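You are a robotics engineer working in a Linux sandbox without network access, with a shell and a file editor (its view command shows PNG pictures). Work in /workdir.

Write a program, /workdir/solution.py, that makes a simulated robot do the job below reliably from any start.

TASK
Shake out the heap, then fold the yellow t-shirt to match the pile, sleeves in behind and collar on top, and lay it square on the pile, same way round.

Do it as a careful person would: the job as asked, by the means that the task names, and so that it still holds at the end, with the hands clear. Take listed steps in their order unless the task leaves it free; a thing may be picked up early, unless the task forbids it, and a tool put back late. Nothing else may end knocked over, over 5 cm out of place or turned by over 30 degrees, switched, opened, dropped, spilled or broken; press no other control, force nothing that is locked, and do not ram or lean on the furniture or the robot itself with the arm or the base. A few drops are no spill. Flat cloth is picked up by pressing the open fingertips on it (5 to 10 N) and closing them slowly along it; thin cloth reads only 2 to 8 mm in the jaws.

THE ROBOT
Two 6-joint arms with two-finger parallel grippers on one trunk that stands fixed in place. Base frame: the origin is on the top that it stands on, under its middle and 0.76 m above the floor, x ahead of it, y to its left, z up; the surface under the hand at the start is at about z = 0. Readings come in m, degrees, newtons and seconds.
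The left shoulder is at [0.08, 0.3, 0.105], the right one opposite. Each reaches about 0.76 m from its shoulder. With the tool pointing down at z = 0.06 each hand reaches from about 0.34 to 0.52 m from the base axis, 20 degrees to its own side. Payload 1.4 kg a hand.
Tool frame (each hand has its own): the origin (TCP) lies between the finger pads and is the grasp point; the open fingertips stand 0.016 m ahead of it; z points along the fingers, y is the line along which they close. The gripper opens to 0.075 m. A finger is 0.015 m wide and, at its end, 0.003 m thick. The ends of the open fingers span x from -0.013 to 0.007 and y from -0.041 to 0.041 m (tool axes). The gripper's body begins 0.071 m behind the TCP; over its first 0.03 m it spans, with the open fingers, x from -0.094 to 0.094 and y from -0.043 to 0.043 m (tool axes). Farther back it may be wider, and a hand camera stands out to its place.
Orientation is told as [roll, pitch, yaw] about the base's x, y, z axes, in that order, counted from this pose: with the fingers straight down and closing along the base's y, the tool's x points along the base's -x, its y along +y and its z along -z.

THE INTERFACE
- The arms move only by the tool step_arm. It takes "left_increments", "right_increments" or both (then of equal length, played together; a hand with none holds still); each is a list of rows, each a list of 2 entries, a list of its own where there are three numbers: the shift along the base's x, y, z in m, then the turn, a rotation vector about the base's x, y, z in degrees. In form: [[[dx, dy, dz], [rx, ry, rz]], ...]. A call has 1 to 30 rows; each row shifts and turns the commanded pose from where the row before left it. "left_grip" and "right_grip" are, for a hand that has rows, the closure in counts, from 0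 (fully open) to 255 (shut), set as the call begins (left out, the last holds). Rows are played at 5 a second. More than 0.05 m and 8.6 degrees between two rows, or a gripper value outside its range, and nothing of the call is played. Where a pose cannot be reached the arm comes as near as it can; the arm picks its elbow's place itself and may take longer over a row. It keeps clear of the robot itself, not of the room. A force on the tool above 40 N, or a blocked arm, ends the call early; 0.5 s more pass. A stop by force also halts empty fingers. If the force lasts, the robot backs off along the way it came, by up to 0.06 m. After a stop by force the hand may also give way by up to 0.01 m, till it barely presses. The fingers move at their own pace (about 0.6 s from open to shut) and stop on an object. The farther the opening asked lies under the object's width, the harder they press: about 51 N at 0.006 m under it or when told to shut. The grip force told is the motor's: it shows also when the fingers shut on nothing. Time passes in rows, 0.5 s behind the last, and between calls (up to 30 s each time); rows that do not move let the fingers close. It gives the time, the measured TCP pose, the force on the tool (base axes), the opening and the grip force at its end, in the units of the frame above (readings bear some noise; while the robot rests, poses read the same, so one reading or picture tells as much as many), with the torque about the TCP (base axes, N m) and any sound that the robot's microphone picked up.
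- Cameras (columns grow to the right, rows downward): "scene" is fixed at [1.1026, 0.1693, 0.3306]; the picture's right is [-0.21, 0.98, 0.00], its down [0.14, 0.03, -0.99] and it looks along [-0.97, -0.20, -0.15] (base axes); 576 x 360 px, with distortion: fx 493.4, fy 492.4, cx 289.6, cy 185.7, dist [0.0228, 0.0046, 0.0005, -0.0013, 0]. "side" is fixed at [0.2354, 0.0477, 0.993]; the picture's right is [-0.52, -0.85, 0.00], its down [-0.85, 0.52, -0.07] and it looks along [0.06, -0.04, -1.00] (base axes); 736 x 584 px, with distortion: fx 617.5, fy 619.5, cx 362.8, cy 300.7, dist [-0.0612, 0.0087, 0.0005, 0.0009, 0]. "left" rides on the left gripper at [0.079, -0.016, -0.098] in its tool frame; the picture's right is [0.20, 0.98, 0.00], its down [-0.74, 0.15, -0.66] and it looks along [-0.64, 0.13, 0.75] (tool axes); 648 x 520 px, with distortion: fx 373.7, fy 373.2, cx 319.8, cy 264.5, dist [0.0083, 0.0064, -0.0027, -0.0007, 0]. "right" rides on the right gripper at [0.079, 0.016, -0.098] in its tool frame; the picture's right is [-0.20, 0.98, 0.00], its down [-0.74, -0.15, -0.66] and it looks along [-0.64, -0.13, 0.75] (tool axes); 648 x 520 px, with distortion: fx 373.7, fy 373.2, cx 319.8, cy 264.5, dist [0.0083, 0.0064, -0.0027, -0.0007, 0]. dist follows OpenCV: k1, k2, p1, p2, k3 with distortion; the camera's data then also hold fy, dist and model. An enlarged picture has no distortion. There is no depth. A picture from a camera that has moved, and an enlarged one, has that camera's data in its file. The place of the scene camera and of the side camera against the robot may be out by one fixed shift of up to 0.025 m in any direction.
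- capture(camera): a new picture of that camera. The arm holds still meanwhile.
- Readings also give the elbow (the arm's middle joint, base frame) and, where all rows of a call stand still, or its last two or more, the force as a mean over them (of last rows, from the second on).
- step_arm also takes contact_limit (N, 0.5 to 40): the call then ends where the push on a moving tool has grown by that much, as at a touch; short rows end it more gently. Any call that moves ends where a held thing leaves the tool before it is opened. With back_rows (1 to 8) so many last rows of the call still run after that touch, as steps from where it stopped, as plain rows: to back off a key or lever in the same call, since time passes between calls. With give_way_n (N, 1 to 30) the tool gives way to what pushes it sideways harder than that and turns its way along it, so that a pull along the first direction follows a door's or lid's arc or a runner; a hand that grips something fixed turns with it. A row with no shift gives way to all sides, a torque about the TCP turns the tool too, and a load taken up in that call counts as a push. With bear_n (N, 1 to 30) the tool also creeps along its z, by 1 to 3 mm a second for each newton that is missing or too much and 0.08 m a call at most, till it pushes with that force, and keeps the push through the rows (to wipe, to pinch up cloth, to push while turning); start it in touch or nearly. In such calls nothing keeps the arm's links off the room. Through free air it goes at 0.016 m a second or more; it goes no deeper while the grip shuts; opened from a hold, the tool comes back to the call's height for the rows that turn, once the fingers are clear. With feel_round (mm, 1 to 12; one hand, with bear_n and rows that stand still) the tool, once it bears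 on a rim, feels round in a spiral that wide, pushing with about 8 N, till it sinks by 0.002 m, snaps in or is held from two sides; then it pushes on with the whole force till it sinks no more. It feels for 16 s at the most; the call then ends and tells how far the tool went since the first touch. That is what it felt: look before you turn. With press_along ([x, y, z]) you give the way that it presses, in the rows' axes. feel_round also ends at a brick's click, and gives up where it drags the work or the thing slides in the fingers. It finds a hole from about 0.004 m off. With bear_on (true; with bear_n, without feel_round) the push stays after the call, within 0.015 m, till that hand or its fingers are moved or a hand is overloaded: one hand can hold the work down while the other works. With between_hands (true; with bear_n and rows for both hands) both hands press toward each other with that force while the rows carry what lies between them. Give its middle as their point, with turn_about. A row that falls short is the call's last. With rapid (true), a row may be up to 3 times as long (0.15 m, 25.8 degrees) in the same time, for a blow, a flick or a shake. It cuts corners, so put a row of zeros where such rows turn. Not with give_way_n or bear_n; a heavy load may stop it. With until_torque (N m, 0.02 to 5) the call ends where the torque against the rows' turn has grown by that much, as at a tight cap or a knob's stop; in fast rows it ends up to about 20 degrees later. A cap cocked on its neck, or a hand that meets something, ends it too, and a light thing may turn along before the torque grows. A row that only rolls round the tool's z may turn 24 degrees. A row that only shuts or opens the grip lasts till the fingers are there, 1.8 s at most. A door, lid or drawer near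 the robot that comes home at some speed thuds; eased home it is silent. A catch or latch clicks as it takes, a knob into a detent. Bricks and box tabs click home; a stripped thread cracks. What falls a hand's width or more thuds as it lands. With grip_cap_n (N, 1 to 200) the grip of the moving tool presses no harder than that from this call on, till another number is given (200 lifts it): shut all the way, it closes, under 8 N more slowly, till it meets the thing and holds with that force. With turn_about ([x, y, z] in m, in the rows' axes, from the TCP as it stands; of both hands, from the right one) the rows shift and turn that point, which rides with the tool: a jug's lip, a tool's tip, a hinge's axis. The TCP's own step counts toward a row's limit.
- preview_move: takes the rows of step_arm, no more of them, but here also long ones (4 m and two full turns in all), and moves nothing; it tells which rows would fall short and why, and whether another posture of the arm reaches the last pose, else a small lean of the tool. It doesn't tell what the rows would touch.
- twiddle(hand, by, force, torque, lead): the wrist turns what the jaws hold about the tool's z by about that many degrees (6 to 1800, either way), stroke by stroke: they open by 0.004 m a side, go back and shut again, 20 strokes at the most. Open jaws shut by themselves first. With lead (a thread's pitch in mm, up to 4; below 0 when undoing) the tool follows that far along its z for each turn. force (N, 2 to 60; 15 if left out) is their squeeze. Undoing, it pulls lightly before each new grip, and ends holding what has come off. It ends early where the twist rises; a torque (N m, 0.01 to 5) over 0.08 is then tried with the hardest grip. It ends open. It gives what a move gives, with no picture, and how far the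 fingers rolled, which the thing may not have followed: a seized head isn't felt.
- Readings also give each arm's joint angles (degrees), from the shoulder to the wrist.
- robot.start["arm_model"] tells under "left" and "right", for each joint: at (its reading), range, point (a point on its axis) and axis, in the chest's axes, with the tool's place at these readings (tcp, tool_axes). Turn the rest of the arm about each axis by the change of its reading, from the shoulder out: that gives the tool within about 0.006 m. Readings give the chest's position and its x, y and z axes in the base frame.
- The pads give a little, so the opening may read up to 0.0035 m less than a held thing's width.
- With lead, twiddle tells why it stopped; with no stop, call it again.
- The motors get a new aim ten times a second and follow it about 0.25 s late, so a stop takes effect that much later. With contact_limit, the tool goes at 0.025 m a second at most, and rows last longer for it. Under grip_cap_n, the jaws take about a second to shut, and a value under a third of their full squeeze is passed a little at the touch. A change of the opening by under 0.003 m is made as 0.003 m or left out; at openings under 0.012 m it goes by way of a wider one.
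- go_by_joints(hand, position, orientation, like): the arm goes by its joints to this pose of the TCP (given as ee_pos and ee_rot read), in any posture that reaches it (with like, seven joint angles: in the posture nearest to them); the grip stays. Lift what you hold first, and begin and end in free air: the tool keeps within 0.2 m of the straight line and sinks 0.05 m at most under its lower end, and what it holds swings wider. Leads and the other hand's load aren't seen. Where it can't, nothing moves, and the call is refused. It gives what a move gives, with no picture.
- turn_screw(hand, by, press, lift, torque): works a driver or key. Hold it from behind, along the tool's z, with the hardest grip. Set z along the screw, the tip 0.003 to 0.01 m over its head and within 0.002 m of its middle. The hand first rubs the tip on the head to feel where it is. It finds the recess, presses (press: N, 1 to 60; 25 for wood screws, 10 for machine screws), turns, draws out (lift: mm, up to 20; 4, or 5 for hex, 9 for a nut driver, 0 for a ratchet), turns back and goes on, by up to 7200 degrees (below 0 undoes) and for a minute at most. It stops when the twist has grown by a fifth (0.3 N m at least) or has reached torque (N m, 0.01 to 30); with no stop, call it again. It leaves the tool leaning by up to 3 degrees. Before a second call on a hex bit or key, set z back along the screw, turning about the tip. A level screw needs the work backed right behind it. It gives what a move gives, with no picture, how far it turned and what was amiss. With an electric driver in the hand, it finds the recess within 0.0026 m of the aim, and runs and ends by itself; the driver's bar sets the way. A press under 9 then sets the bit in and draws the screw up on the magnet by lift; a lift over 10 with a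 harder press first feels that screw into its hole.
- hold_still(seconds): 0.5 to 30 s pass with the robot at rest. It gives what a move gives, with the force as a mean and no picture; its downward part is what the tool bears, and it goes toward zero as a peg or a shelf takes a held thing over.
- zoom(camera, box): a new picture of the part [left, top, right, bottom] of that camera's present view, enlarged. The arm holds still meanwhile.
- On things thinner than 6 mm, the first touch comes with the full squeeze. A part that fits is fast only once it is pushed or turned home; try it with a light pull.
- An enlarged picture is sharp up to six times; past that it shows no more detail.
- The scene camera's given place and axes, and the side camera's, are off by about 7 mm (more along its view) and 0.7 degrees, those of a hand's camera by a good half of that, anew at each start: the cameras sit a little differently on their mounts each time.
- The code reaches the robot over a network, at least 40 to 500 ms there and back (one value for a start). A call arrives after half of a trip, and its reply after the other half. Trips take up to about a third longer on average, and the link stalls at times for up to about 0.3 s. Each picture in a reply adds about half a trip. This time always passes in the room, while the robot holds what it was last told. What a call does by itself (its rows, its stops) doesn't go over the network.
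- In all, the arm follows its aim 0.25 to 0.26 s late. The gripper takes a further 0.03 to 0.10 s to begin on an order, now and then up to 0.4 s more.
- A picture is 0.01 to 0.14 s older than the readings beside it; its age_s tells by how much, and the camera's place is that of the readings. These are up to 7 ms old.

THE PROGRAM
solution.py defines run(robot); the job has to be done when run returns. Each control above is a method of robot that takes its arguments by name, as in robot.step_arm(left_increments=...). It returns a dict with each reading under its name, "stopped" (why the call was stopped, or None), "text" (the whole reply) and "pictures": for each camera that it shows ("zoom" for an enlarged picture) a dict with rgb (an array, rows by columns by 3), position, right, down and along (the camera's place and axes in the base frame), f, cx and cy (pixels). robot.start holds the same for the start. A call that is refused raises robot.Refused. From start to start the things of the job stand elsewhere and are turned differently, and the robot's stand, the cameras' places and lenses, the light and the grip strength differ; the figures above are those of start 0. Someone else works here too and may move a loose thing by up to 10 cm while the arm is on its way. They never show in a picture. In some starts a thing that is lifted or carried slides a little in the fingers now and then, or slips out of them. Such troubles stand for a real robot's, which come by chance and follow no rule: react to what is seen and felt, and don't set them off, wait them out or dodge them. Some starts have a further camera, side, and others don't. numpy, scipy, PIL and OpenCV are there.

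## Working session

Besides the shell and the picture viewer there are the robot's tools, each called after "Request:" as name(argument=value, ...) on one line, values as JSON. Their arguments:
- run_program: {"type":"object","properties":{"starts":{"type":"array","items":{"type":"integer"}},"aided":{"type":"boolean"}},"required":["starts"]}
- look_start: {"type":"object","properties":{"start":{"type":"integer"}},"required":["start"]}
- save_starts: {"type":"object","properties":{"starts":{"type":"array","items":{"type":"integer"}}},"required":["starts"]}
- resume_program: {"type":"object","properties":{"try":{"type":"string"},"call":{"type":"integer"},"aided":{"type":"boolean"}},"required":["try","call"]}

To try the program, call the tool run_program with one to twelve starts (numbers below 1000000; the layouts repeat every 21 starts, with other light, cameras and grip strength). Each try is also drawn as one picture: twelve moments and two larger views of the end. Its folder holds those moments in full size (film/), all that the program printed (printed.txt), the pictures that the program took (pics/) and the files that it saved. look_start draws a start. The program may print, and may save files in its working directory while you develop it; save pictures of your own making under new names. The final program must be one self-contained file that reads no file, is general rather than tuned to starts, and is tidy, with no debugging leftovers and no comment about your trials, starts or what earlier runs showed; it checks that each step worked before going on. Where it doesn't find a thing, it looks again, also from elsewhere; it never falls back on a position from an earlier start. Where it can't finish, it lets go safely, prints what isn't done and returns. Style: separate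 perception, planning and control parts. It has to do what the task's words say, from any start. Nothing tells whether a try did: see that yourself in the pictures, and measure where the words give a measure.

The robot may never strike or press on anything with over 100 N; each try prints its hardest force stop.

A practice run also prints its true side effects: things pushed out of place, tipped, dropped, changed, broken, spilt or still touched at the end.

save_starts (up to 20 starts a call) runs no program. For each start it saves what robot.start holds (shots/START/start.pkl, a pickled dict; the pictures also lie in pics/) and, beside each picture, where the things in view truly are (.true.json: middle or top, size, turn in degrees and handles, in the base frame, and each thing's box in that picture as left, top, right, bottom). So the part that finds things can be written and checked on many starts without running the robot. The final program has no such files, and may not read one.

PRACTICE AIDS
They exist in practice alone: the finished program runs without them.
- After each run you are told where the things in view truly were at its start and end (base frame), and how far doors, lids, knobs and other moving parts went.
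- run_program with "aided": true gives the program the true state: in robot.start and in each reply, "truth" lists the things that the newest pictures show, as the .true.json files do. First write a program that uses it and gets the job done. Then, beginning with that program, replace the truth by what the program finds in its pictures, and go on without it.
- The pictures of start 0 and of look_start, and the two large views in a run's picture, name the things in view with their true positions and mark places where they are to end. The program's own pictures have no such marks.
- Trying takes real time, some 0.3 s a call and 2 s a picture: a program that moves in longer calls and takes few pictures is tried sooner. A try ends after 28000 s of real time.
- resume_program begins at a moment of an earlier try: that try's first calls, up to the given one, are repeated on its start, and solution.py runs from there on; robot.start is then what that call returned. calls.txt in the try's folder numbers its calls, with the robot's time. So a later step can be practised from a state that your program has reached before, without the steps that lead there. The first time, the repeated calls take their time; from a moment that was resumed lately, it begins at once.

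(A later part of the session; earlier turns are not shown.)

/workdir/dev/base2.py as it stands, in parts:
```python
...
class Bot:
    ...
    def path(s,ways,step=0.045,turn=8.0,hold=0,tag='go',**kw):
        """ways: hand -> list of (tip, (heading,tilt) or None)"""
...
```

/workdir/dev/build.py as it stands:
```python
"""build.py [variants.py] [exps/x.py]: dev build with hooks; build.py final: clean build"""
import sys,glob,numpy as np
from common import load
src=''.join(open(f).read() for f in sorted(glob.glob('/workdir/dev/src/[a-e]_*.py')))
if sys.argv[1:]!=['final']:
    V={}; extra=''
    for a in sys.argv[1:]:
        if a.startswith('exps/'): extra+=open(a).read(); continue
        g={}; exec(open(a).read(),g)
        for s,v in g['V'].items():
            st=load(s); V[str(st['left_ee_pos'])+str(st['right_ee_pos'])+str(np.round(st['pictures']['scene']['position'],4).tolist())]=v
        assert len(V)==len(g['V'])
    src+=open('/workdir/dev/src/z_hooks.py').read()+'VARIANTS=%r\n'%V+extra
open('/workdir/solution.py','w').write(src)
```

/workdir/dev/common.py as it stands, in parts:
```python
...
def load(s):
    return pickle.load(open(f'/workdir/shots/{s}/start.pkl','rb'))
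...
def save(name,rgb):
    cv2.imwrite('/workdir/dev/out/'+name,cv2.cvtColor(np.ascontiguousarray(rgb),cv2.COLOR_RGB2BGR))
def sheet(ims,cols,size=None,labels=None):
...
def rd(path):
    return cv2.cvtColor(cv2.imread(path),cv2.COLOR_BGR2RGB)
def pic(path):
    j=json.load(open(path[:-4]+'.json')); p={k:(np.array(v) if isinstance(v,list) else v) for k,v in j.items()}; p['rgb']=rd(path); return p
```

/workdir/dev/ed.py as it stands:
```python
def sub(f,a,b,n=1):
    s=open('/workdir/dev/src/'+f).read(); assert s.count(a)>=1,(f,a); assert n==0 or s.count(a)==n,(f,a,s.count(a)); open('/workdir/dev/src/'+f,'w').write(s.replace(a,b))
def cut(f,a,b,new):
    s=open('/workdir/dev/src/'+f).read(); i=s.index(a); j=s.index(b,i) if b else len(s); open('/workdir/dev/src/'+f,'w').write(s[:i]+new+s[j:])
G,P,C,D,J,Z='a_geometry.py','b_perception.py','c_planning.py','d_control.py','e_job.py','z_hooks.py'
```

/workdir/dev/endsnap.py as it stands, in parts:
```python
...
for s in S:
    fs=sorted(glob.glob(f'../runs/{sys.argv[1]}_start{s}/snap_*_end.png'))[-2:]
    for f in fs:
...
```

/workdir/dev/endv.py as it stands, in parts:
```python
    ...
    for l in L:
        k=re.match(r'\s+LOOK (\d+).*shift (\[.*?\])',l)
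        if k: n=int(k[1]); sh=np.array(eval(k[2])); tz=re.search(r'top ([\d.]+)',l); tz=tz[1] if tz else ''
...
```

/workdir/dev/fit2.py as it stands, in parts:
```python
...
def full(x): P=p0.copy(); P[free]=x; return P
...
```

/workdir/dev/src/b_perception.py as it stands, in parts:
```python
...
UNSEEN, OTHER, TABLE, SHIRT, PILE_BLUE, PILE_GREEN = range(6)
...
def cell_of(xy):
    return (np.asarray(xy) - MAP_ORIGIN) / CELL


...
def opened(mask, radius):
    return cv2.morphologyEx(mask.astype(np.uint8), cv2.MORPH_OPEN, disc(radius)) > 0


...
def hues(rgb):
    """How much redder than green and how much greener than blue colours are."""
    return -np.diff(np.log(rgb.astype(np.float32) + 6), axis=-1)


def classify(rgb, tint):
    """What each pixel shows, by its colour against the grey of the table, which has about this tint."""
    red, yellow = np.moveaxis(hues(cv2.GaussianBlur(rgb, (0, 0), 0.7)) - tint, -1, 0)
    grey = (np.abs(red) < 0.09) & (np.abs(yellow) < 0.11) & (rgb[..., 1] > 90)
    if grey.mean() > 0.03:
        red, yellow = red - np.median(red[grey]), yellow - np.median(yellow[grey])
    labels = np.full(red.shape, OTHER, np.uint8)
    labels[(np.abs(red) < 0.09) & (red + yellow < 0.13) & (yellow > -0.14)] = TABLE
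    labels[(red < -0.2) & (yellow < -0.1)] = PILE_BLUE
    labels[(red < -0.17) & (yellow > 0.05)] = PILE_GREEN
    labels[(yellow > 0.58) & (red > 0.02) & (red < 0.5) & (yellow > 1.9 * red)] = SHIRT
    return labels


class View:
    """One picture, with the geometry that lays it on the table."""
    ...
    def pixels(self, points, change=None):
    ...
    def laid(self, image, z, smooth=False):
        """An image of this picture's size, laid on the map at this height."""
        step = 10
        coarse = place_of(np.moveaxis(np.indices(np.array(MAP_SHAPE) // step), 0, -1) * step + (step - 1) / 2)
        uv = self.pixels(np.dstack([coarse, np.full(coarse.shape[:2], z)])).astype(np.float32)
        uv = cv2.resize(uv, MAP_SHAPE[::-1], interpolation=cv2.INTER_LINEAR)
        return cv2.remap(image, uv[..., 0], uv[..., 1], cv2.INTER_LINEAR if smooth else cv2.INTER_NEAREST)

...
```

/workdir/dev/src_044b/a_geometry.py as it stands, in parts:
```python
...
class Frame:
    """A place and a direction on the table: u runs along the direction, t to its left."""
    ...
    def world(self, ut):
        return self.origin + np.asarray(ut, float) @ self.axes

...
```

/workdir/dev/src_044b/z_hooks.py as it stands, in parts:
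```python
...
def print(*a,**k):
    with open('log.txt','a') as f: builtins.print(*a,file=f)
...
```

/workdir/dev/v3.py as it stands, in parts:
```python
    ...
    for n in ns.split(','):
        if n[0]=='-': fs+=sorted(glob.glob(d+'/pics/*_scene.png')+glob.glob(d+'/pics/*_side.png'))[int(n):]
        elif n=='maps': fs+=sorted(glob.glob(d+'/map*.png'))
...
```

View /workdir/dev/out/m.png

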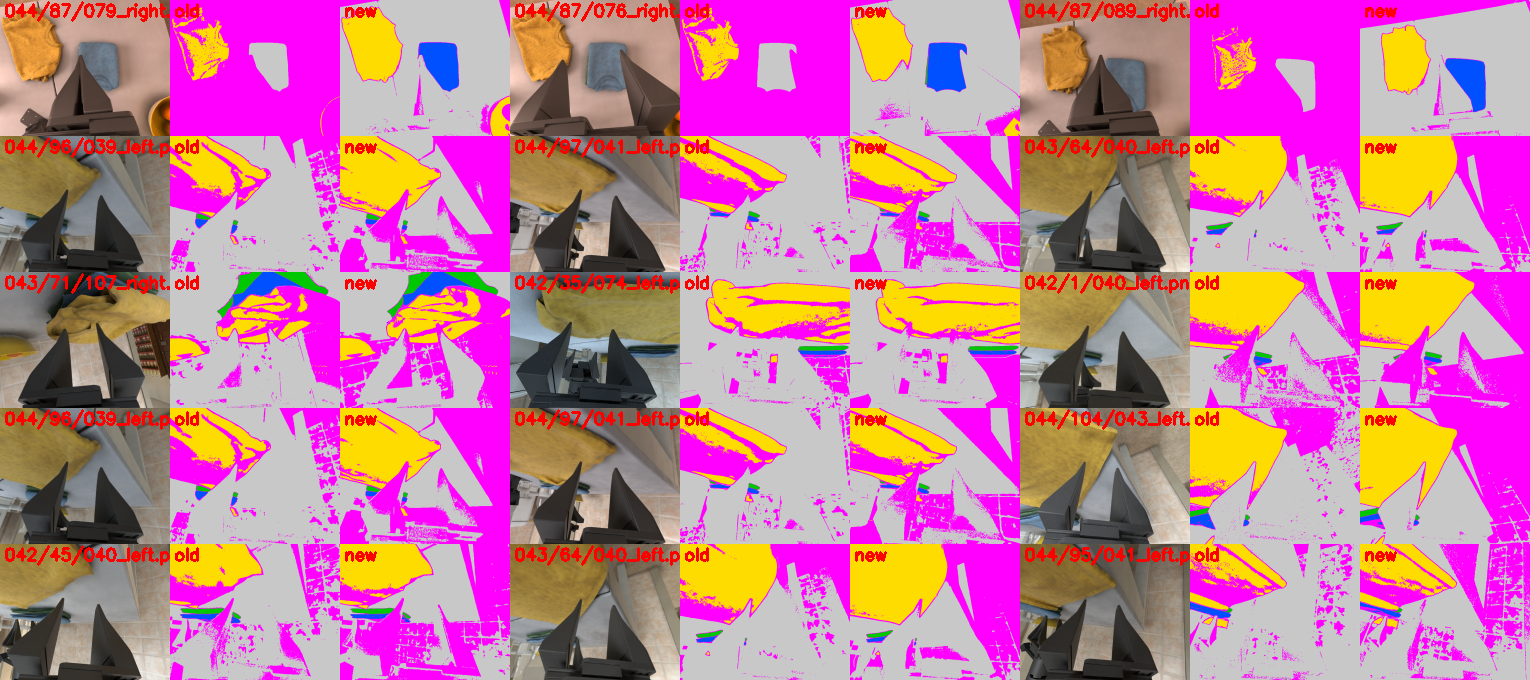

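```bash
cd /workdir/dev; cat > t53.py <<'E'
from plib2 import *
for d,n in (('044_start96','039_left'),('044_start97','041_left'),('044_start95','041_left'),('042_start45','040_left'),('043_start71','107_right')):
    cam=n[4:]; fs=[f for f in sorted(glob.glob(f'../runs/{d}/pics/*_{cam}.png')) if '/000_' not in f]
    tint=m.View(cam,pic(fs[0])).tint; rgb=rd(f'../runs/{d}/pics/{n}.png'); h=m.hues(cv2.GaussianBlur(rgb,(0,0),0.7))-tint
    L=m.classify(rgb,tint); lost=m.opened((L!=m.SHIRT)&(h[...,1]>0.38),3)
    print(d,lost.mean().round(3),np.percentile(h[lost],[5,50,95],axis=0).round(2).T.tolist(),np.percentile(h[L==m.SHIRT],[5,50,95],axis=0).round(2).T.tolist())
# what else has yellow>0.42 in overhead pictures
import collections
ims=[]
for s in (0,2,4,8,14,23,33,6):
    p=load(s)['pictures']['side']; v=m.View('side',p); h=m.hues(cv2.GaussianBlur(v.rgb,(0,0),0.7))-v.tint; r,y=h[...,0],h[...,1]
    new=(y>0.45)&(r>0.0)&(r<0.5)&(y>2.2*r)
    im=v.rgb.copy(); im[new&(v.labels!=m.SHIRT)]=(255,0,255); ims.append(im)
save('m.png',sheet(ims,4,(368,292)))
E
python3 t53.py; grep -n "HOLD\|find_overhangs\|corrected\|worst_of\|find_pile\|find_halved\|PERFORM\|END" ../runs/044_start96/log.txt | cut -c1-420 | tail -26; sed -n '/PERFORM wrap/,$p' ../runs/044_start96/log.txt | grep carry | cut -c1-220 | head -12
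```

```text
044_start96 0.008 [[0.18, 0.19, 0.23], [0.48, 0.57, 0.59]] [[0.19, 0.22, 0.24], [0.61, 0.71, 0.85]]
044_start97 0.061 [[0.18, 0.19, 0.2], [0.51, 0.57, 0.61]] [[0.19, 0.2, 0.24], [0.62, 0.7, 0.86]]
044_start95 0.056 [[0.19, 0.21, 0.23], [0.53, 0.59, 0.64]] [[0.21, 0.23, 0.25], [0.65, 0.72, 0.93]]
042_start45 0.028 [[0.18, 0.19, 0.22], [0.5, 0.57, 0.6]] [[0.19, 0.21, 0.23], [0.62, 0.71, 0.84]]
043_start71 0.097 [[0.15, 0.19, 0.48], [0.41, 0.55, 0.66]] [[0.17, 0.2, 0.25], [0.61, 0.7, 1.02]]
51:    PERFORM hem back_up True t 58
74:    PERFORM halve back_up False t 87
92:    find_halved [([0.435,-0.139],140.0),0.233,[0.145,0.153],0.0035,0.0852,0.0881]
93:    find_pile [([0.299,-0.464],75.8),0.9453,0.0022,True]
96:    PERFORM wrap back_up False t 111
114:    HOLD 70 ([0.299, -0.464], 75.8) (0.084, [0.316, -0.34, 0.059], [0.358, -0.451, 0.051], [[0.253, -0.414, 0.042], [0.286, -0.406, 0.051], [0.353, -0.408, 0.059], [0.289, -0.361, 0.042]])
115:    find_overhangs [[99,-10,-8,-10,-8,99,-20,-22,-24,-26,-32,-36,-38,-42,-44,-50],[99,99,99,99,99,99,99,99,99,99,99,99,99,99,99,99],[-70,99,99,-4,16,18,14,12,99,99,99,99],[99,99,99,99,99,99,99,99,99,99,99,99],-40]
116:    worst_of 2.0
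118:    corrected [[-0.009,0.025],[0.03,-0.06],[0.03,-0.06]]
121:    HOLD 74 ([0.299, -0.464], 75.8) (0.097, [0.317, -0.334, 0.058], [0.333, -0.452, 0.042], [[0.319, -0.389, 0.043], [0.262, -0.414, 0.048], [0.334, -0.408, 0.054], [0.308, -0.332, 0.043]])
122:    find_overhangs [[99,99,-12,-8,-4,-2,-4,-8,-8,-12,-14,-16,-16,-18,99,-28],[99,99,6,8,8,8,10,10,12,12,16,20,22,16,10,14],[99,8,20,28,22,16,12,8,6,99,99,99],[99,99,99,99,99,99,99,-8,99,-12,99,-12],-18]
123:    worst_of 1.0
125:    corrected [[-0.016,0.025],[0.017,-0.06],[0.017,-0.06]]
128:    HOLD 78 ([0.299, -0.464], 75.8) (0.097, [0.322, -0.336, 0.06], [0.33, -0.461, 0.034], [[0.28, -0.361, 0.043], [0.379, -0.365, 0.067], [0.335, -0.415, 0.046], [0.311, -0.34, 0.042]])
129:    find_overhangs [[-12,-6,-6,-8,-12,99,-16,99,99,-22,-26,-28,-30,99,-36,99],[99,4,4,6,6,6,6,6,10,10,12,18,16,99,10,20],[-70,99,10,16,22,20,14,6,0,99,99,99],[99,99,99,99,99,99,99,-10,-10,-10,-8,-8],-12]
130:    worst_of 1.3636
132:    corrected [[-0.021,0.025],[0.028,-0.06],[0.028,-0.06]]
135:    HOLD 82 ([0.299, -0.464], 75.8) (0.089, [0.33, -0.332, 0.058], [0.335, -0.465, 0.035], [[0.288, -0.335, 0.043], [0.383, -0.367, 0.059], [0.339, -0.416, 0.043], [0.312, -0.325, 0.043]])
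136:    find_overhangs [[-12,0,4,4,0,-2,-6,-8,-10,-14,-16,-16,-16,-18,-20,-20],[99,4,4,4,4,4,4,4,6,99,10,14,99,99,12,14],[-8,38,44,46,44,38,16,2,-4,99,99,99],[99,99,99,99,99,99,-10,-2,-4,-4,-6,-4],-24]
137:    worst_of 2.0
139:    corrected [[-0.024,0.025],[-0.012,-0.06],[-0.012,-0.06]]
146:    find_halved [([0.438,-0.058],164.6),0.2309,[0.107,0.107],0.0063,0.0177,0.126]
150:    PERFORM draw back_up False t 190
170:    PERFORM ends back_up False t 220
192:    PERFORM sleeves back_up True t 253
212:END {'yellow t-shirt': {'name': 'yellow t-shirt', 'centre': [0.263, -0.026, 0.014], 'corners': [[0.284, 0.171, 0.012], [0.143, -0.143, 0.013], [0.282, -0.161, 0.009], [0.475, 0.023, 0.009]], 'top_z': 0.052, 'own_corners': [[0.416, 0.096, 0.002], [0.314, 0.147, 0.004], [0.305, -0.134, 0.01], [0.284, 0.027, 0.022]], 'lies_open': 0.41, 'neck': [0.187, -0.162, 0.02]}, 'folded blue t-shirt': {'name': 'folded blue t-sh
[67] carry   t=136.4 w=1697 |l29 [0.245,-0.282,0.355] [69,-49,-149] F[0,-5,4] g0.0071 |r29 [0.24,-0.417,0.36] [76,1,-99] F[-1,2,1] g0.0025  
[68] carry   t=137.5 w=1709 |l2 [0.249,-0.295,0.374] [71,-51,-153] F[1,-4,1] g0.0071 |r2 [0.241,-0.433,0.378] [74,2,-101] F[3,4,-4] g0.0025  
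[69] carry   t=142.0 w=1768 |l19 [0.279,-0.269,0.075] [45,-31,-121] F[1,-10,1] g0.0071 |r19 [0.243,-0.405,0.063] [44,26,-90] F[2,1,0] g0.0024  
[72] carry   t=147.2 w=1839 |l18 [0.249,-0.291,0.366] [69,-50,-151] F[-4,7,-9] g0.007 |r18 [0.239,-0.429,0.375] [74,2,-102] F[2,4,-4] g0.0022  
[73] carry   t=151.8 w=1901 |l19 [0.251,-0.27,0.074] [45,-31,-121] F[1,-6,0] g0.007 |r19 [0.216,-0.408,0.063] [44,25,-89] F[3,3,-1] g0.0022  
[76] carry   t=157.3 w=1973 |l18 [0.289,-0.276,0.364] [67,-50,-150] F[-2,7,-8] g0.0069 |r18 [0.279,-0.415,0.375] [75,2,-101] F[1,2,1] g0.0022  
[77] carry   t=162.1 w=2032 |l19 [0.251,-0.277,0.076] [45,-31,-121] F[1,-4,0] g0.0067 |r19 [0.215,-0.414,0.065] [44,25,-90] F[0,-3,0] g0.0022  
[80] carry   t=167.7 w=2102 |l18 [0.276,-0.294,0.367] [70,-50,-152] F[-1,-2,0] g0.0045 |r18 [0.267,-0.435,0.378] [75,2,-101] F[0,1,1] g0.0021  
[81] carry   t=172.4 w=2152 |l19 [0.252,-0.283,0.079] [46,-31,-120] F[2,-8,2] g0.0045 |r19 [0.214,-0.42,0.064] [44,25,-90] F[2,1,1] g0.0021  
[84] carry   t=177.4 w=2207 |l18 [0.283,-0.291,0.358] [69,-49,-152] F[-2,3,-6] g0.0045 |r18 [0.276,-0.432,0.374] [74,2,-101] F[2,4,-3] g0.0021  
[85] carry   t=183.7 w=2261 |l28 [0.237,-0.083,0.039] [-1,-36,-38] F[1,-1,2] g0.0042 |r28 [0.336,-0.175,0.03] [1,28,-35] F[0,2,3] g0.002  
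[95] carry   t=205.7 w=2370 |r20 [0.225,0.085,0.528] [-88,-36,154] F[1,-3,-6] g0.0028  
```

View /workdir/dev/out/m.png

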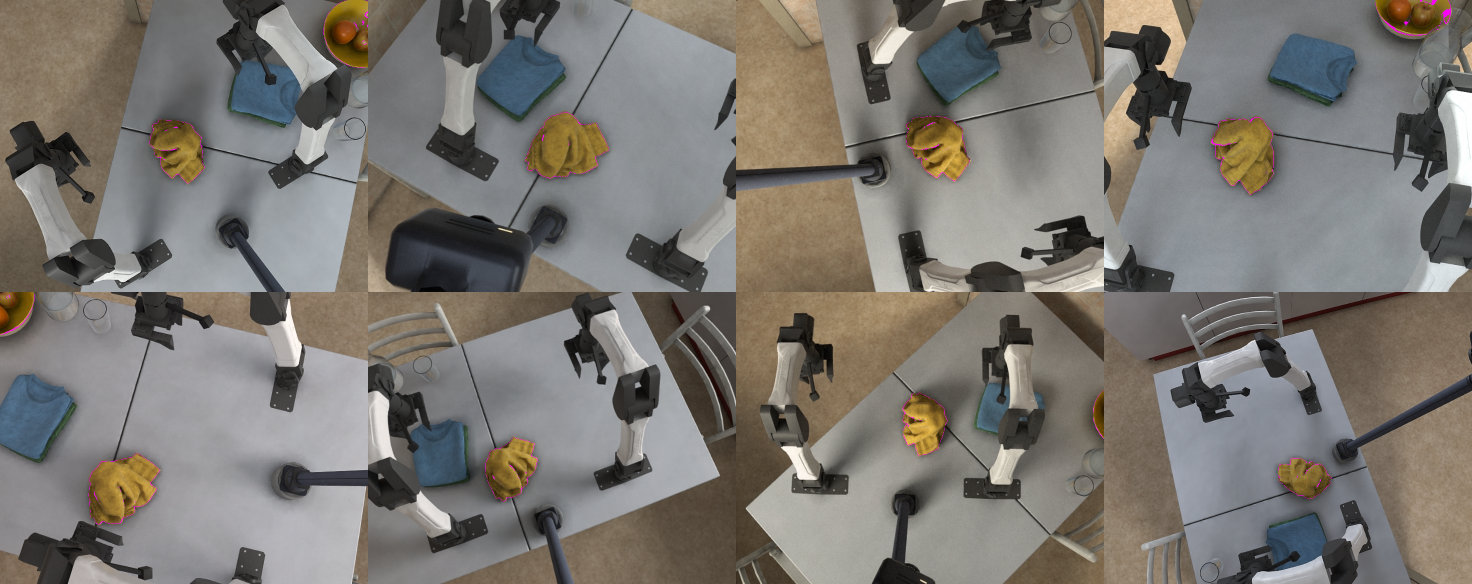

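```bash
cd /workdir/dev; python3 - <<'E'
from ed import *
sub(P,'labels[(yellow > 0.58) & (red > 0.02) & (red < 0.5) & (yellow > 1.9 * red)] = SHIRT','labels[(yellow > 0.49) & (red > 0.02) & (red < 0.5) & (yellow > 1.9 * red)] = SHIRT')
E
python3 build.py final; cat > t54.py <<'E'
from plib2 import *
ims=[];L=[]
for s in sys.argv[2:]:
    d=f'../runs/{sys.argv[1]}_start{s}'; log=open(d+'/log.txt').read()
    x,y,a=map(float,re.search(r'HOLD \d+ \(\[(\S+), (\S+)\], (\S+)\)',log).groups()); F=m.Frame((x,y),a); c=F.world(m.FOLDED_MIDDLE)
    sh=eval(re.findall(r'shift (\[.*?\])',log[:log.index('HOLD')])[-1])
    fs=[f for f in sorted(glob.glob(d+'/pics/*_side.png')) if '/000_' not in f]
    k=[i for i,f in enumerate(fs) if 1]; print(s,[f[-12:-9] for f in fs])
    for f in fs[3:11]:
        v=m.View('side',pic(f),shift=sh); im=v.laid(v.rgb,0.038,True).copy()
        cv2.polylines(im,[np.round(m.cell_of(F.world(m.FOLDED_OUTLINE))[:,::-1]).astype(np.int32)],True,(255,0,0),1)
        r,cc=np.round(m.cell_of(c)).astype(int); ims.append(cv2.getRectSubPix(im,(200,200),(float(cc),float(r)))[::-1,::-1]); L.append(s+':'+f[-12:-9])
    while len(ims)%8: ims.append(ims[-1]*0); L.append('')
save('m.png',sheet(ims,8,(200,200),L))
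E
python3 t54.py 044 96 91 99 104
```

```text
96 ['002', '017', '036', '054', '071', '089', '094', '099', '104', '112', '127', '143', '159']
91 ['002', '020', '038', '057', '074', '092', '099', '106', '112', '137', '153', '169']
99 ['002', '019', '037', '055', '073', '086', '090']
104 ['002', '021', '040', '058', '075', '092', '097', '102']
```

View /workdir/dev/out/m.png

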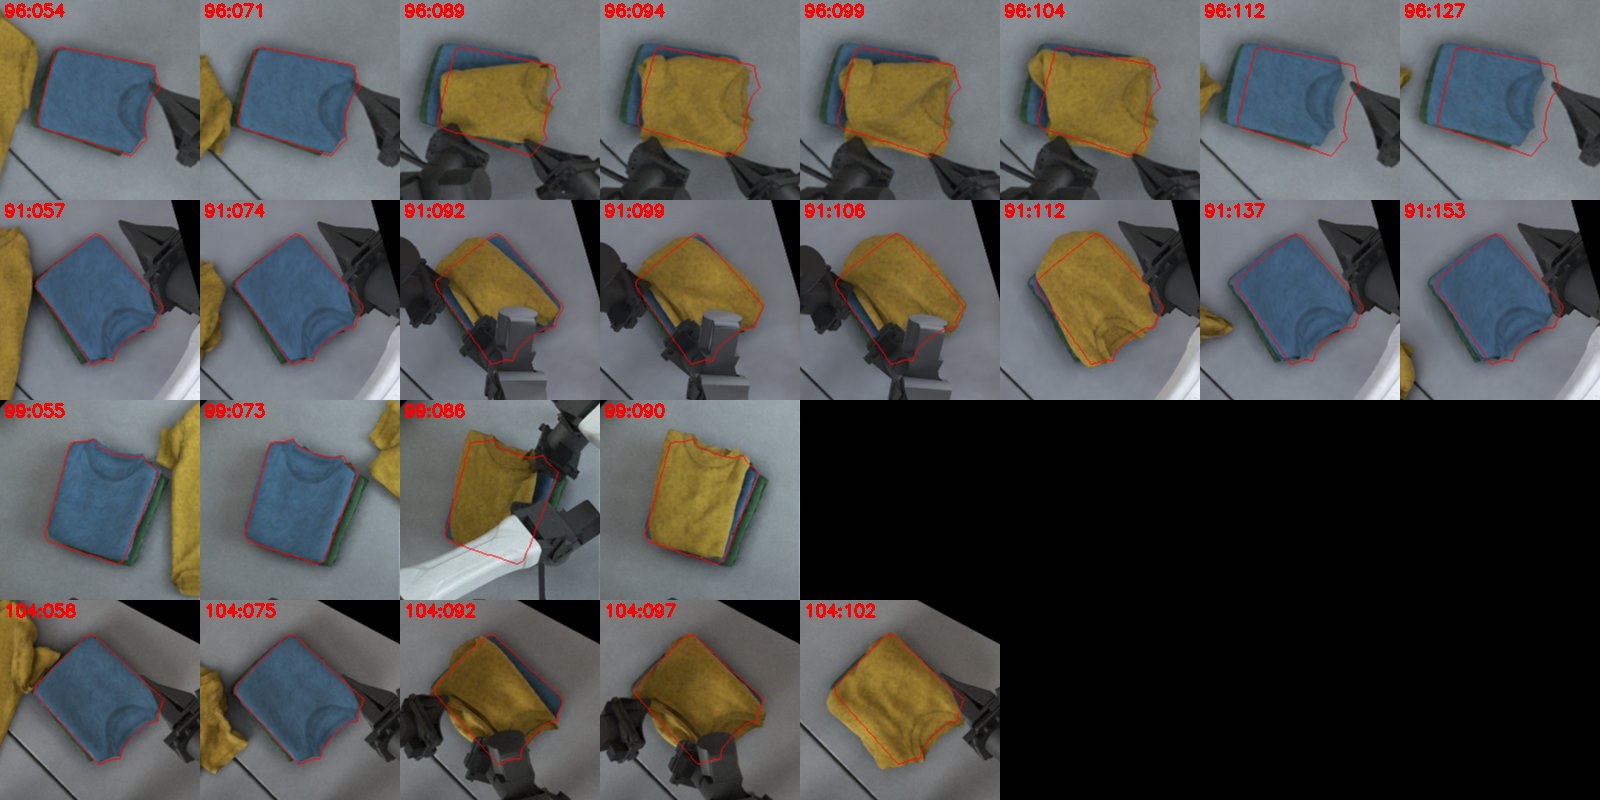

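```bash
cd /workdir/dev; for s in 96 91 99; do echo == $s; sed -n '/find_halved/,/HOLD/p' ../runs/044_start$s/log.txt | cut -c1-250 | head -24; done; sed -n 70,90p ../runs/044_start96/calls.txt | cut -c1-200
```

```text
== 96
    find_halved [([0.435,-0.139],140.0),0.233,[0.145,0.153],0.0035,0.0852,0.0881]
    find_pile [([0.299,-0.464],75.8),0.9453,0.0022,True]
    suited (['left','right'],0.9817)
    MOVE wrap   cpu 1.8 {'l': [[0.23,-0.08,0.0,-39.87,33.94,-0.11],[0.28,-0.26,0.06,-119.7,29.06,43.41]],'r': [[0.34,-0.17,0.0,-35.39,-28.04,0.02],[0.24,-0.4,0.06,-89.2,-25.98,44.89]]}
    PERFORM wrap back_up False t 111
[56] hover   t=118.1 w=1332 |l16 [0.23,-0.081,0.055] [-1,-35,-40] F[1,-4,2] g0.0552 |r16 [0.339,-0.169,0.056] [6,27,-40] F[-3,-1,0] g0.0553  
[57] pic left
    offset_seen [[0.006,-0.01],0.0051]
[58] pic right
    offset_seen [[-0.002,-0.002],0.0009]
[59] pinch   t=119.9 w=1347 |l2 [0.232,-0.088,0.016] [0,-34,-40] F[0,-1,3] g0.0552 |r2 [0.332,-0.174,0.02] [-1,28,-36] F[-7,-2,3] g0.0554  
[60] pinch   t=121.5 w=1384 |l4 [0.233,-0.091,0.015] [-1,-35,-40] F[-2,2,4] g0.0552 |r4 [0.332,-0.174,0.018] [-1,28,-36] F[-1,1,6] g0.0553  
[61] pinch   t=123.0 w=1441 |l4 [0.238,-0.098,0.015] [-2,-37,-39] F[0,-1,6] g0.0078 |r4 [0.329,-0.18,0.015] [-3,28,-37] F[-2,-1,9] g0.0018  
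[62]         t=124.7 w=1498 |r3 [0.337,-0.168,0.016] [1,27,-34] F[7,-1,3] g0.0654  
[63] pinch   t=125.6 w=1517 |r1 [0.337,-0.167,0.015] [1,26,-34] F[3,-1,7] g0.0652  
[64] pinch   t=126.5 w=1536 |r1 [0.335,-0.164,0.015] [1,27,-35] F[1,-2,6] g0.0652  
[65] pinch   t=128.0 w=1565 |r4 [0.335,-0.164,0.014] [1,27,-35] F[3,-2,8] g0.0652  
[66] pinch   t=129.8 w=1607 |r4 [0.328,-0.164,0.016] [-1,29,-36] F[-5,-3,11] g0.0031  
[67] carry   t=136.4 w=1697 |l29 [0.245,-0.282,0.355] [69,-49,-149] F[0,-5,4] g0.0071 |r29 [0.24,-0.417,0.36] [76,1,-99] F[-1,2,1] g0.0025  
[68] carry   t=137.5 w=1709 |l2 [0.249,-0.295,0.374] [71,-51,-153] F[1,-4,1] g0.0071 |r2 [0.241,-0.433,0.378] [74,2,-101] F[3,4,-4] g0.0025  
[69] carry   t=142.0 w=1768 |l19 [0.279,-0.269,0.075] [45,-31,-121] F[1,-10,1] g0.0071 |r19 [0.243,-0.405,0.063] [44,26,-90] F[2,1,0] g0.0024  
[70] pic side
    HOLD 70 ([0.299, -0.464], 75.8) (0.084, [0.316, -0.34, 0.059], [0.358, -0.451, 0.051], [[0.253, -0.414, 0.042], [0.286, -0.406, 0.051], [0.353, -0.408, 0.059], [0.289, -0.361, 0.042]])
    find_halved [([0.438,-0.058],164.6),0.2309,[0.107,0.107],0.0063,0.0177,0.126]
== 91
    find_halved [([0.453,-0.099],147.0),0.2275,[0.15,0.146],0.0034,0.0961,0.0507]
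    find_pile [([0.252,-0.399],38.5),0.7812,0.0017,True]
    suited (['left','right'],0.4517)
    MOVE wrap   cpu 2.1 {'l': [[0.24,-0.07,0.0,-32.58,40.95,-0.01],[0.36,-0.23,0.06,-158.33,23.85,53.6]],'r': [[0.36,-0.14,0.0,133.29,24.76,-0.02],[0.25,-0.31,0.06,53.74,24.29,-20.78]]}
    PERFORM wrap back_up False t 113
[57] hover   t=120.4 w=1404 |l17 [0.246,-0.066,0.054] [0,-42,-32] F[0,0,2] g0.0553 |r17 [0.361,-0.145,0.059] [-4,-25,133] F[2,-1,2] g0.0546  
[58] pic left
    offset_seen [[0.004,-0.008],0.0069]
[59] pic right
    offset_seen [[0.002,-0.004],0.0039]
[60] pinch   t=121.9 w=1435 |l1 [0.248,-0.082,0.03] [-2,-43,-31] F[0,3,6] g0.0553 |r1 [0.359,-0.147,0.011] [0,-25,133] F[0,0,1] g0.0546  
[61] pinch   t=122.8 w=1453 |l1 [0.246,-0.084,0.028] [-2,-43,-31] F[-1,2,8] g0.0553 |r1 [0.364,-0.145,0.014] [0,-24,134] F[5,0,0] g0.0546  
[62] pinch   t=124.3 w=1475 |l4 [0.247,-0.084,0.029] [-2,-43,-31] F[-2,4,9] g0.0553 |r4 [0.364,-0.145,0.006] [0,-24,134] F[-1,-1,4] g0.0545  
[63] pinch   t=125.8 w=1499 |l4 [0.246,-0.084,0.029] [-2,-43,-31] F[-2,6,9] g0.0553 |r4 [0.365,-0.145,0.006] [0,-24,134] F[2,0,6] g0.0545  
[64] pinch   t=127.2 w=1526 |l4 [0.249,-0.096,0.028] [-5,-46,-29] F[0,-2,8] g0.0047 |r4 [0.367,-0.142,0.005] [-2,-25,134] F[-3,-2,8] g0.0062  
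[65] carry   t=133.9 w=1626 |l30 [0.341,-0.174,0.353] [75,-19,-150] F[0,-6,3] g0.0035 |r30 [0.283,-0.3,0.354] [-45,-34,62] F[1,0,-5] g0.0036  
[66] carry   t=134.9 w=1643 |l1 [0.349,-0.193,0.353] [78,-16,-155] F[-4,3,-3] g0.0035 |r1 [0.284,-0.315,0.353] [-44,-34,55] F[2,0,2] g0.0036  
[67] carry   t=136.2 w=1661 |l3 [0.372,-0.215,0.375] [74,-20,-158] F[-7,6,-7] g0.0035 |r3 [0.286,-0.322,0.376] [-48,-34,54] F[1,3,-3] g0.0036  
[68] carry   t=140.8 w=1729 |l19 [0.361,-0.241,0.083] [58,-22,-161] F[1,-10,2] g0.0035 |r19 [0.254,-0.321,0.077] [-25,-26,54] F[2,1,1] g0.0036  
[69] carry   t=141.9 w=1747 |l2 [0.358,-0.236,0.08] [57,-23,-160] F[1,-9,3] g0.0035 |r2 [0.249,-0.316,0.063] [-22,-25,54] F[0,-2,0] g0.0036  
[70] pic side
    HOLD 70 ([0.252, -0.399], 38.5) (0.093, [0.345, -0.313, 0.06], [0.268, -0.382, 0.052], [[0.271, -0.378, 0.043], [0.326, -0.363, 0.077], [0.301, -0.338, 0.065], [0.343, -0.376, 0.05]])
== 99
    find_halved [([0.455,-0.095],141.6),0.2256,[0.15,0.162],0.0022,0.0873,0.0485]
    find_pile [([0.422,0.256],161.5),1.0,0.0018,True]
    suited (['left','right'],3.1431)
    suited (['left','right'],4.8056)
    suited (['left','right'],5.8167)
    MOVE wrap   cpu 8.3 {'l': [[0.25,-0.04,0.0,-37.72,41.19,0.06],[0.22,0.25,0.06,-10.64,13.03,42.37]],'r': [[0.36,-0.13,0.0,136.41,23.14,-0.18],[0.35,0.21,0.06,186.89,47.82,-51.27]]}
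    PERFORM wrap back_up False t 112
[57] hover   t=125.0 w=1317 |l17 [0.25,-0.043,0.055] [0,-44,-38] F[-2,3,0] g0.0547 |r17 [0.361,-0.13,0.052] [-5,-22,136] F[-3,0,0] g0.0547  
[58] pic left
    offset_seen [[0.0,0.002],0.0085]
[59] pic right
    offset_seen [[0.008,0.0],0.0021]
[60] pinch   t=126.5 w=1330 |l1 [0.25,-0.042,0.014] [0,-42,-38] F[0,-5,1] g0.0547 |r1 [0.365,-0.127,0.013] [1,-23,136] F[-4,-2,-1] g0.0547  
[61] pinch   t=128.0 w=1356 |l4 [0.252,-0.045,0.009] [-1,-43,-37] F[0,1,5] g0.0547 |r4 [0.366,-0.126,0.009] [0,-23,136] F[1,0,3] g0.0547  
[62] pinch   t=130.1 w=1409 |l4 [0.256,-0.054,0.009] [-2,-44,-36] F[0,2,4] g0.005 |r4 [0.37,-0.124,0.008] [-1,-23,137] F[1,0,6] g0.0061  
[63] carry   t=135.1 w=1533 |l20 [0.26,0.22,0.359] [46,-60,-46] F[4,1,-3] g0.0047 |r20 [0.388,0.169,0.363] [-67,-9,168] F[-6,-6,-6] g0.0043  
[64] carry   t=136.3 w=1556 |l1 [0.265,0.213,0.376] [50,-63,-50] F[-1,-3,4] g0.0047 |r1 [0.396,0.172,0.378] [-69,-7,167] F[-4,-2,-3] g0.0043  
[65] carry   t=142.3 w=1665 |l26 [0.23,0.249,0.065] [42,-16,-11] F[2,2,1] g0.0047 |r26 [0.359,0.21,0.071] [-54,-45,-171] F[10,9,2] g0.0043  
[66] pic side
    HOLD 66 ([0.422, 0.256], 161.5) (0.084, [0.318, 0.283, 0.059], [0.417, 0.251, 0.052], [[0.403, 0.25, 0.055], [0.386, 0.256, 0.061], [0.333, 0.334, 0.055], [0.386, 0.239, 0.042]])
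70 142.2 s capture
71 142.6 s zoom
72 147.2 s step_arm
73 151.8 s step_arm
74 152.0 s capture
75 152.4 s zoom
76 157.3 s step_arm
77 162.1 s step_arm
78 162.3 s capture
79 162.7 s zoom
80 167.7 s step_arm
81 172.4 s step_arm
82 172.5 s capture
83 173.0 s zoom
84 177.4 s step_arm
85 183.7 s step_arm
86 186.2 s step_arm
87 190.0 s step_arm
88 190.2 s capture
89 195.2 s step_arm
90 195.4 s capture
```

```bash
cd /workdir/dev; cat > t55.py <<'E'
from plib2 import *
ims=[];L=[]
for s in sys.argv[2:]:
    d=f'../runs/{sys.argv[1]}_start{s}'; log=open(d+'/log.txt').read()
    x,y,a=map(float,re.search(r'HOLD \d+ \(\[(\S+), (\S+)\], (\S+)\)',log).groups()); F=m.Frame((x,y),a)
    fs=[f for f in sorted(glob.glob(d+'/pics/*.png')) if 72<int(os.path.basename(f)[:3])<84 and f.endswith(('left.png','right.png'))]
    for f in fs[:2]:
        v=m.View('side',pic(f),tint=np.zeros(2)); im=v.rgb.copy(); o=F.world(m.FOLDED_OUTLINE); P=np.c_[o,np.full(len(o),0.038)]
        P=P[(P-v.position)@v.axes[2]>0.03]
        for u in v.pixels(P): cv2.circle(im,tuple(map(int,u)),2,(255,0,0),-1)
        ims.append(im); L.append(s+':'+os.path.basename(f))
save('m.png',sheet(ims,4,(400,320),L))
E
python3 t55.py 044 96 91 99 104; ls ../runs/044_start96/film; for d in ../runs/04[2-4]_start*; do python3 - $d <<'E'
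import sys,re,json,glob,numpy as np
d=sys.argv[1]; log=open(d+'/log.txt').read(); k=re.search(r"'folded blue t-shirt': (\{.*?\})",log[log.rfind('END'):])
f=glob.glob(d+'/pics/000_s*.true.json'); s=int(d.split('start')[1])
import os
p=f'/workdir/shots/{s}/pics/000_scene.true.json'
if k and 'HOLD' in log:
    e=eval(k.group(1)); x,y,a=map(float,re.search(r'HOLD \d+ \(\[(\S+), (\S+)\], (\S+)\)',log).groups()); c=np.array([x,y])+0.1115*np.array([np.cos(np.radians(a)),np.sin(np.radians(a))])
    print(d[8:],s%21,'est',c.round(3),a,'end-est',((np.array(e['centre'][:2])-c)*1000).round(),round((e.get('yaw',0)-90-a+180)%360-180,1),log.count('HOLD'))
E
done
```

```text
00_0s.png
01_24s.png
02_46s.png
03_64s.png
04_84s.png
05_105s.png
06_118s.png
07_147s.png
08_177s.png
09_214s.png
10_260s.png
11_286s.png
042_start0 0 est [ 0.315 -0.323] 46.8 end-est [ -3. -14.] -0.8 2
042_start18 18 est [ 0.427 -0.302] 36.3 end-est [-1. -5.] -0.3 3
042_start24 3 est [ 0.411 -0.372] 30.2 end-est [7. 9.] 1.8 2
042_start35 14 est [ 0.755 -0.008] 78.8 end-est [-3. -0.] 1.2 1
042_start45 3 est [ 0.417 -0.362] 31.4 end-est [ 1. -1.] -0.4 3
042_start6 6 est [0.304 0.292] -177.8 end-est [ 3. -4.] -1.2 2
042_start8 8 est [ 0.716 -0.03 ] 78.8 end-est [-3. -0.] 0.2 3
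042_start9 9 est [0.35  0.302] -162.3 end-est [ 0. -1.] 0.3 1
043_start66 3 est [ 0.413 -0.361] 31.9 end-est [ 5. -2.] -0.9 2
043_start71 8 est [ 0.716 -0.03 ] 78.9 end-est [-3. -0.] 0.1 2
043_start74 11 est [ 0.339 -0.287] 53.9 end-est [-7.  1.] 0.1 1
043_start79 16 est [ 0.431 -0.311] 65.4 end-est [-4.  5.] -0.4 2
043_start81 18 est [ 0.421 -0.302] 35.6 end-est [ 5. -5.] 0.4 2
044_start104 20 est [ 0.321 -0.257] 44.8 end-est [ 4. -7.] -0.8 2
044_start84 0 est [ 0.314 -0.334] 46.6 end-est [-1. -3.] -0.6 2
044_start85 1 est [ 0.341 -0.371] 51.1 end-est [ 3. -2.] 0.9 2
044_start91 7 est [ 0.339 -0.33 ] 38.5 end-est [ 6. 12.] -2.5 3
044_start92 8 est [ 0.71  -0.033] 78.0 end-est [3. 3.] 1.0 1
044_start95 11 est [ 0.323 -0.273] 62.8 end-est [-1. -6.] 0.2 2
044_start96 12 est [ 0.326 -0.356] 75.8 end-est [13. 19.] 2.2 4
044_start98 14 est [ 0.75  -0.011] 79.8 end-est [2. 3.] 0.2 2
044_start99 15 est [0.316 0.291] 161.5 end-est [ 3. -5.] -0.5 1
```

View /workdir/dev/out/m.png

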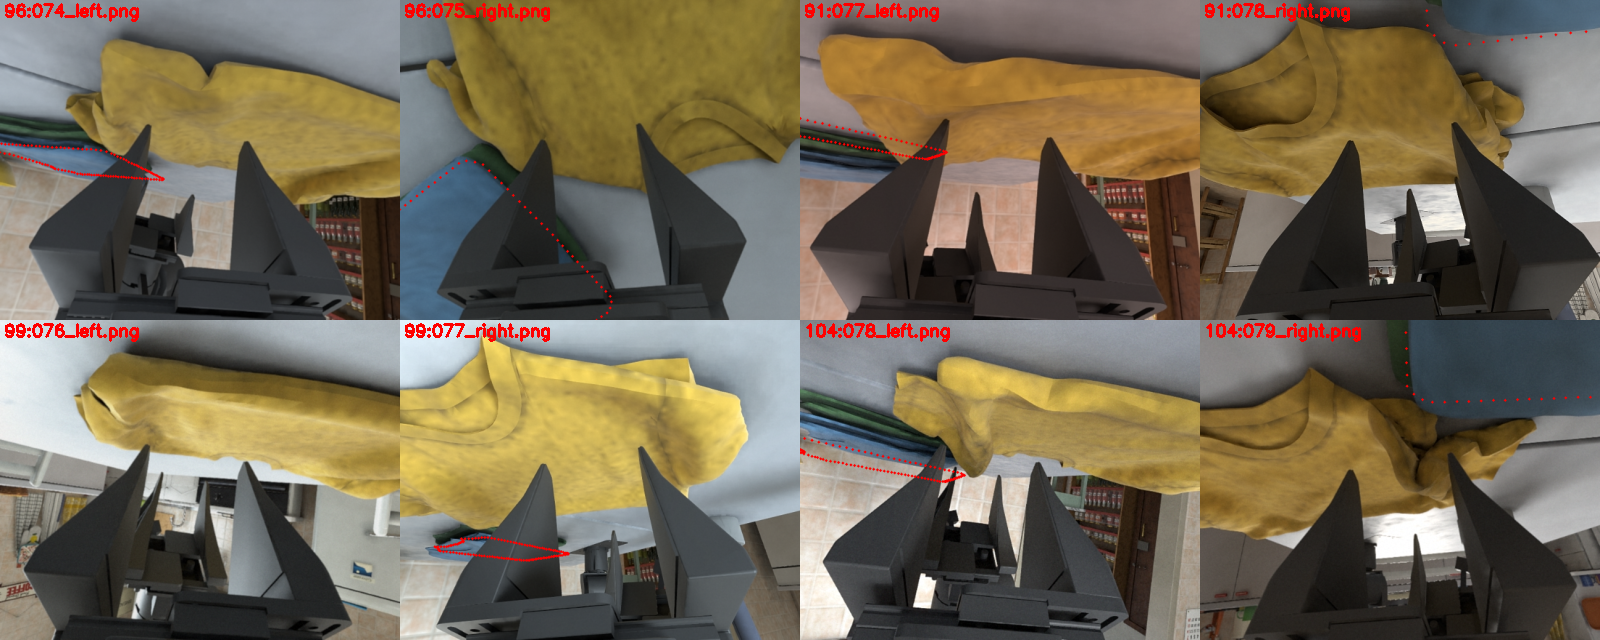

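```bash
cd /workdir/dev; cat > t56.py <<'E'
from plib2 import *
ims=[];L=[]
for d in sorted(glob.glob('../runs/04[2-4]_start*')):
    fs=sorted(glob.glob(d+'/snap_*_end.png')); log=open(d+'/log.txt').read()
    U=re.findall(r'untidiness (\S+)',log); P=re.findall(r'find_package (.*)',log)
    if len(fs)>=2:
        a,b=rd(fs[0]),rd(fs[1]); a=cv2.resize(a,(260,260),interpolation=cv2.INTER_AREA); b=cv2.resize(b,(260,260),interpolation=cv2.INTER_AREA)[70:190]
        im=np.vstack([a,b]).astype(np.float32); ims.append(np.clip(im*225/np.percentile(im,99),0,255).astype(np.uint8)); L.append(d[8:].replace('_start','/')+' '+(U[0] if U else ''))
        print(L[-1],P[0] if P else '', re.findall(r'INSPECT (.*)',log)[:1], re.findall(r'worst_of (\S+)',log))
save('m.png',sheet(ims,7,(260,380),L))
E
python3 t56.py
```

```text
042/0 0.473 [([0.243,-0.396],50.2),0.2241,0.1866,0.0075,0.0038,0] ["['side'] 0.9748"] ['1.3636', '0.4545', '1.0909']
042/18 0.5332 [([0.344,-0.369],38.0),0.2339,0.1895,0.0078,0.0043,0] ["['side'] 0.8222"] ['1.6364', '0.7273', '0.4545', '0.4545']
042/24 0.8739 [([0.32,-0.432],29.0),0.2388,0.1925,0.0076,0.007,0.0124] ["['right', 'right'] 0.9606"] ['1.1818', '0.4545', '0.8182']
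042/35 1.1162 [([0.74,-0.102],77.9),0.2509,0.1818,0.006,0.0047,0.0124] ["['right', 'right'] 0.9068"] ['0.0909', '0.8182']
042/45 0.4986 [([0.334,-0.417],33.5),0.2286,0.1826,0.0072,0.004,0] ["['right', 'right'] 0.9508"] ['0.9091', '0.8182', '0.6364', '0.7273']
042/6 0.6192 [([0.419,0.311],-178.2),0.2366,0.1901,0.0084,0.005,0] ["['left', 'left'] 0.964"] ['0.8182', '0.6364', '0.4545']
042/8 0.9442 [([0.691,-0.13],83.0),0.2193,0.2089,0.009,0.0076,0.0068] ["['side'] 1.0"] ['1.5455', '0.8182', '0.5455', '1.3636']
042/9 0.5519 [([0.457,0.331],-165.8),0.2164,0.1753,0.0035,0.0044,0] ["['left', 'left'] 0.7554"] ['0.0', '1.9091']
043/66 0.6405 [([0.315,-0.431],32.0),0.2191,0.181,0.0102,0.005,0.0,0.008,0.0883] ["['right', 'right'] 0.9712"] ['0.7273', '0.3636', '0.8182']
043/71 1.7024 [([0.702,-0.13],80.2),0.2368,0.2271,0.0044,0.0136,0.0,0.012,0.086] ["['right', 'right'] 0.9038"] ['1.0909', '0.4545', '1.0909', '1.0909']
043/74 0.8954 [([0.274,-0.363],51.2),0.2202,0.1764,0.0026,0.0061,0.014,0.0,0.1298] ["['side'] 1.0"] ['0.5455', '0.5455']
043/79 0.832 [([0.368,-0.386],64.0),0.2238,0.2035,0.0087,0.0067,0.0,0.006,0.056] ["['right', 'right'] 0.9417"] ['1.0', '0.4545', '0.7273']
043/81 0.6864 [([0.331,-0.366],37.5),0.2263,0.2031,0.0077,0.0055,0.0,-0.002,0.0703] ["['side'] 1.0"] ['0.7273', '0.4545', '0.6364']
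044/104 0.9316 [([0.251,-0.344],46.5),0.2203,0.1954,0.0045,0.0058,0.0,-0.004,0.1351] ["['right', 'right'] 0.811"] ['1.7273', '0.5455', '1.1818']
044/84 0.5571 [([0.235,-0.416],46.1),0.2192,0.1775,0.0043,0.0035,0.0,0.004,0.0808] ["['right', 'right'] 1.0"] ['1.0909', '0.2727', '0.2727']
044/85 0.8935 [([0.277,-0.456],51.6),0.2248,0.1829,0.0074,0.0032,0.0,0.016,0.1296] ["['right', 'right'] 1.0"] ['1.4545', '0.4545', '0.2727']
044/91 1.025 [([0.254,-0.375],33.0),0.2486,0.1872,0.0076,0.0067,0.0124,0.014,0.0583] ["['side'] 0.8"] ['1.6364', '0.9091', '0.8182', '1.4545']
044/92 0.5329 [([0.697,-0.146],80.5),0.2175,0.187,0.0085,0.0034,0.0148,0.01,0.0681] ["['side'] 1.0"] ['0.4545', '0.5455']
044/95 0.5019 [([0.276,-0.366],64.0),0.2325,0.1811,0.008,0.0031,0.0,0.01,0.0714] ["['side'] 1.0"] ['3.1818', '0.5455', '0.5455']
044/98 0.7858 [([0.736,-0.126],79.2),0.2248,0.1813,0.004,0.0037,0.0236,-0.004,0.0828] ["['side'] 1.0"] ['0.8182', '0.4545', '0.4545']
044/99 0.7058 [([0.423,0.257],162.2),0.2198,0.1705,0.004,0.0054,0.0212,0.004,0.0855] ["['side'] 1.0"] ['0.5455', '0.4545']
```

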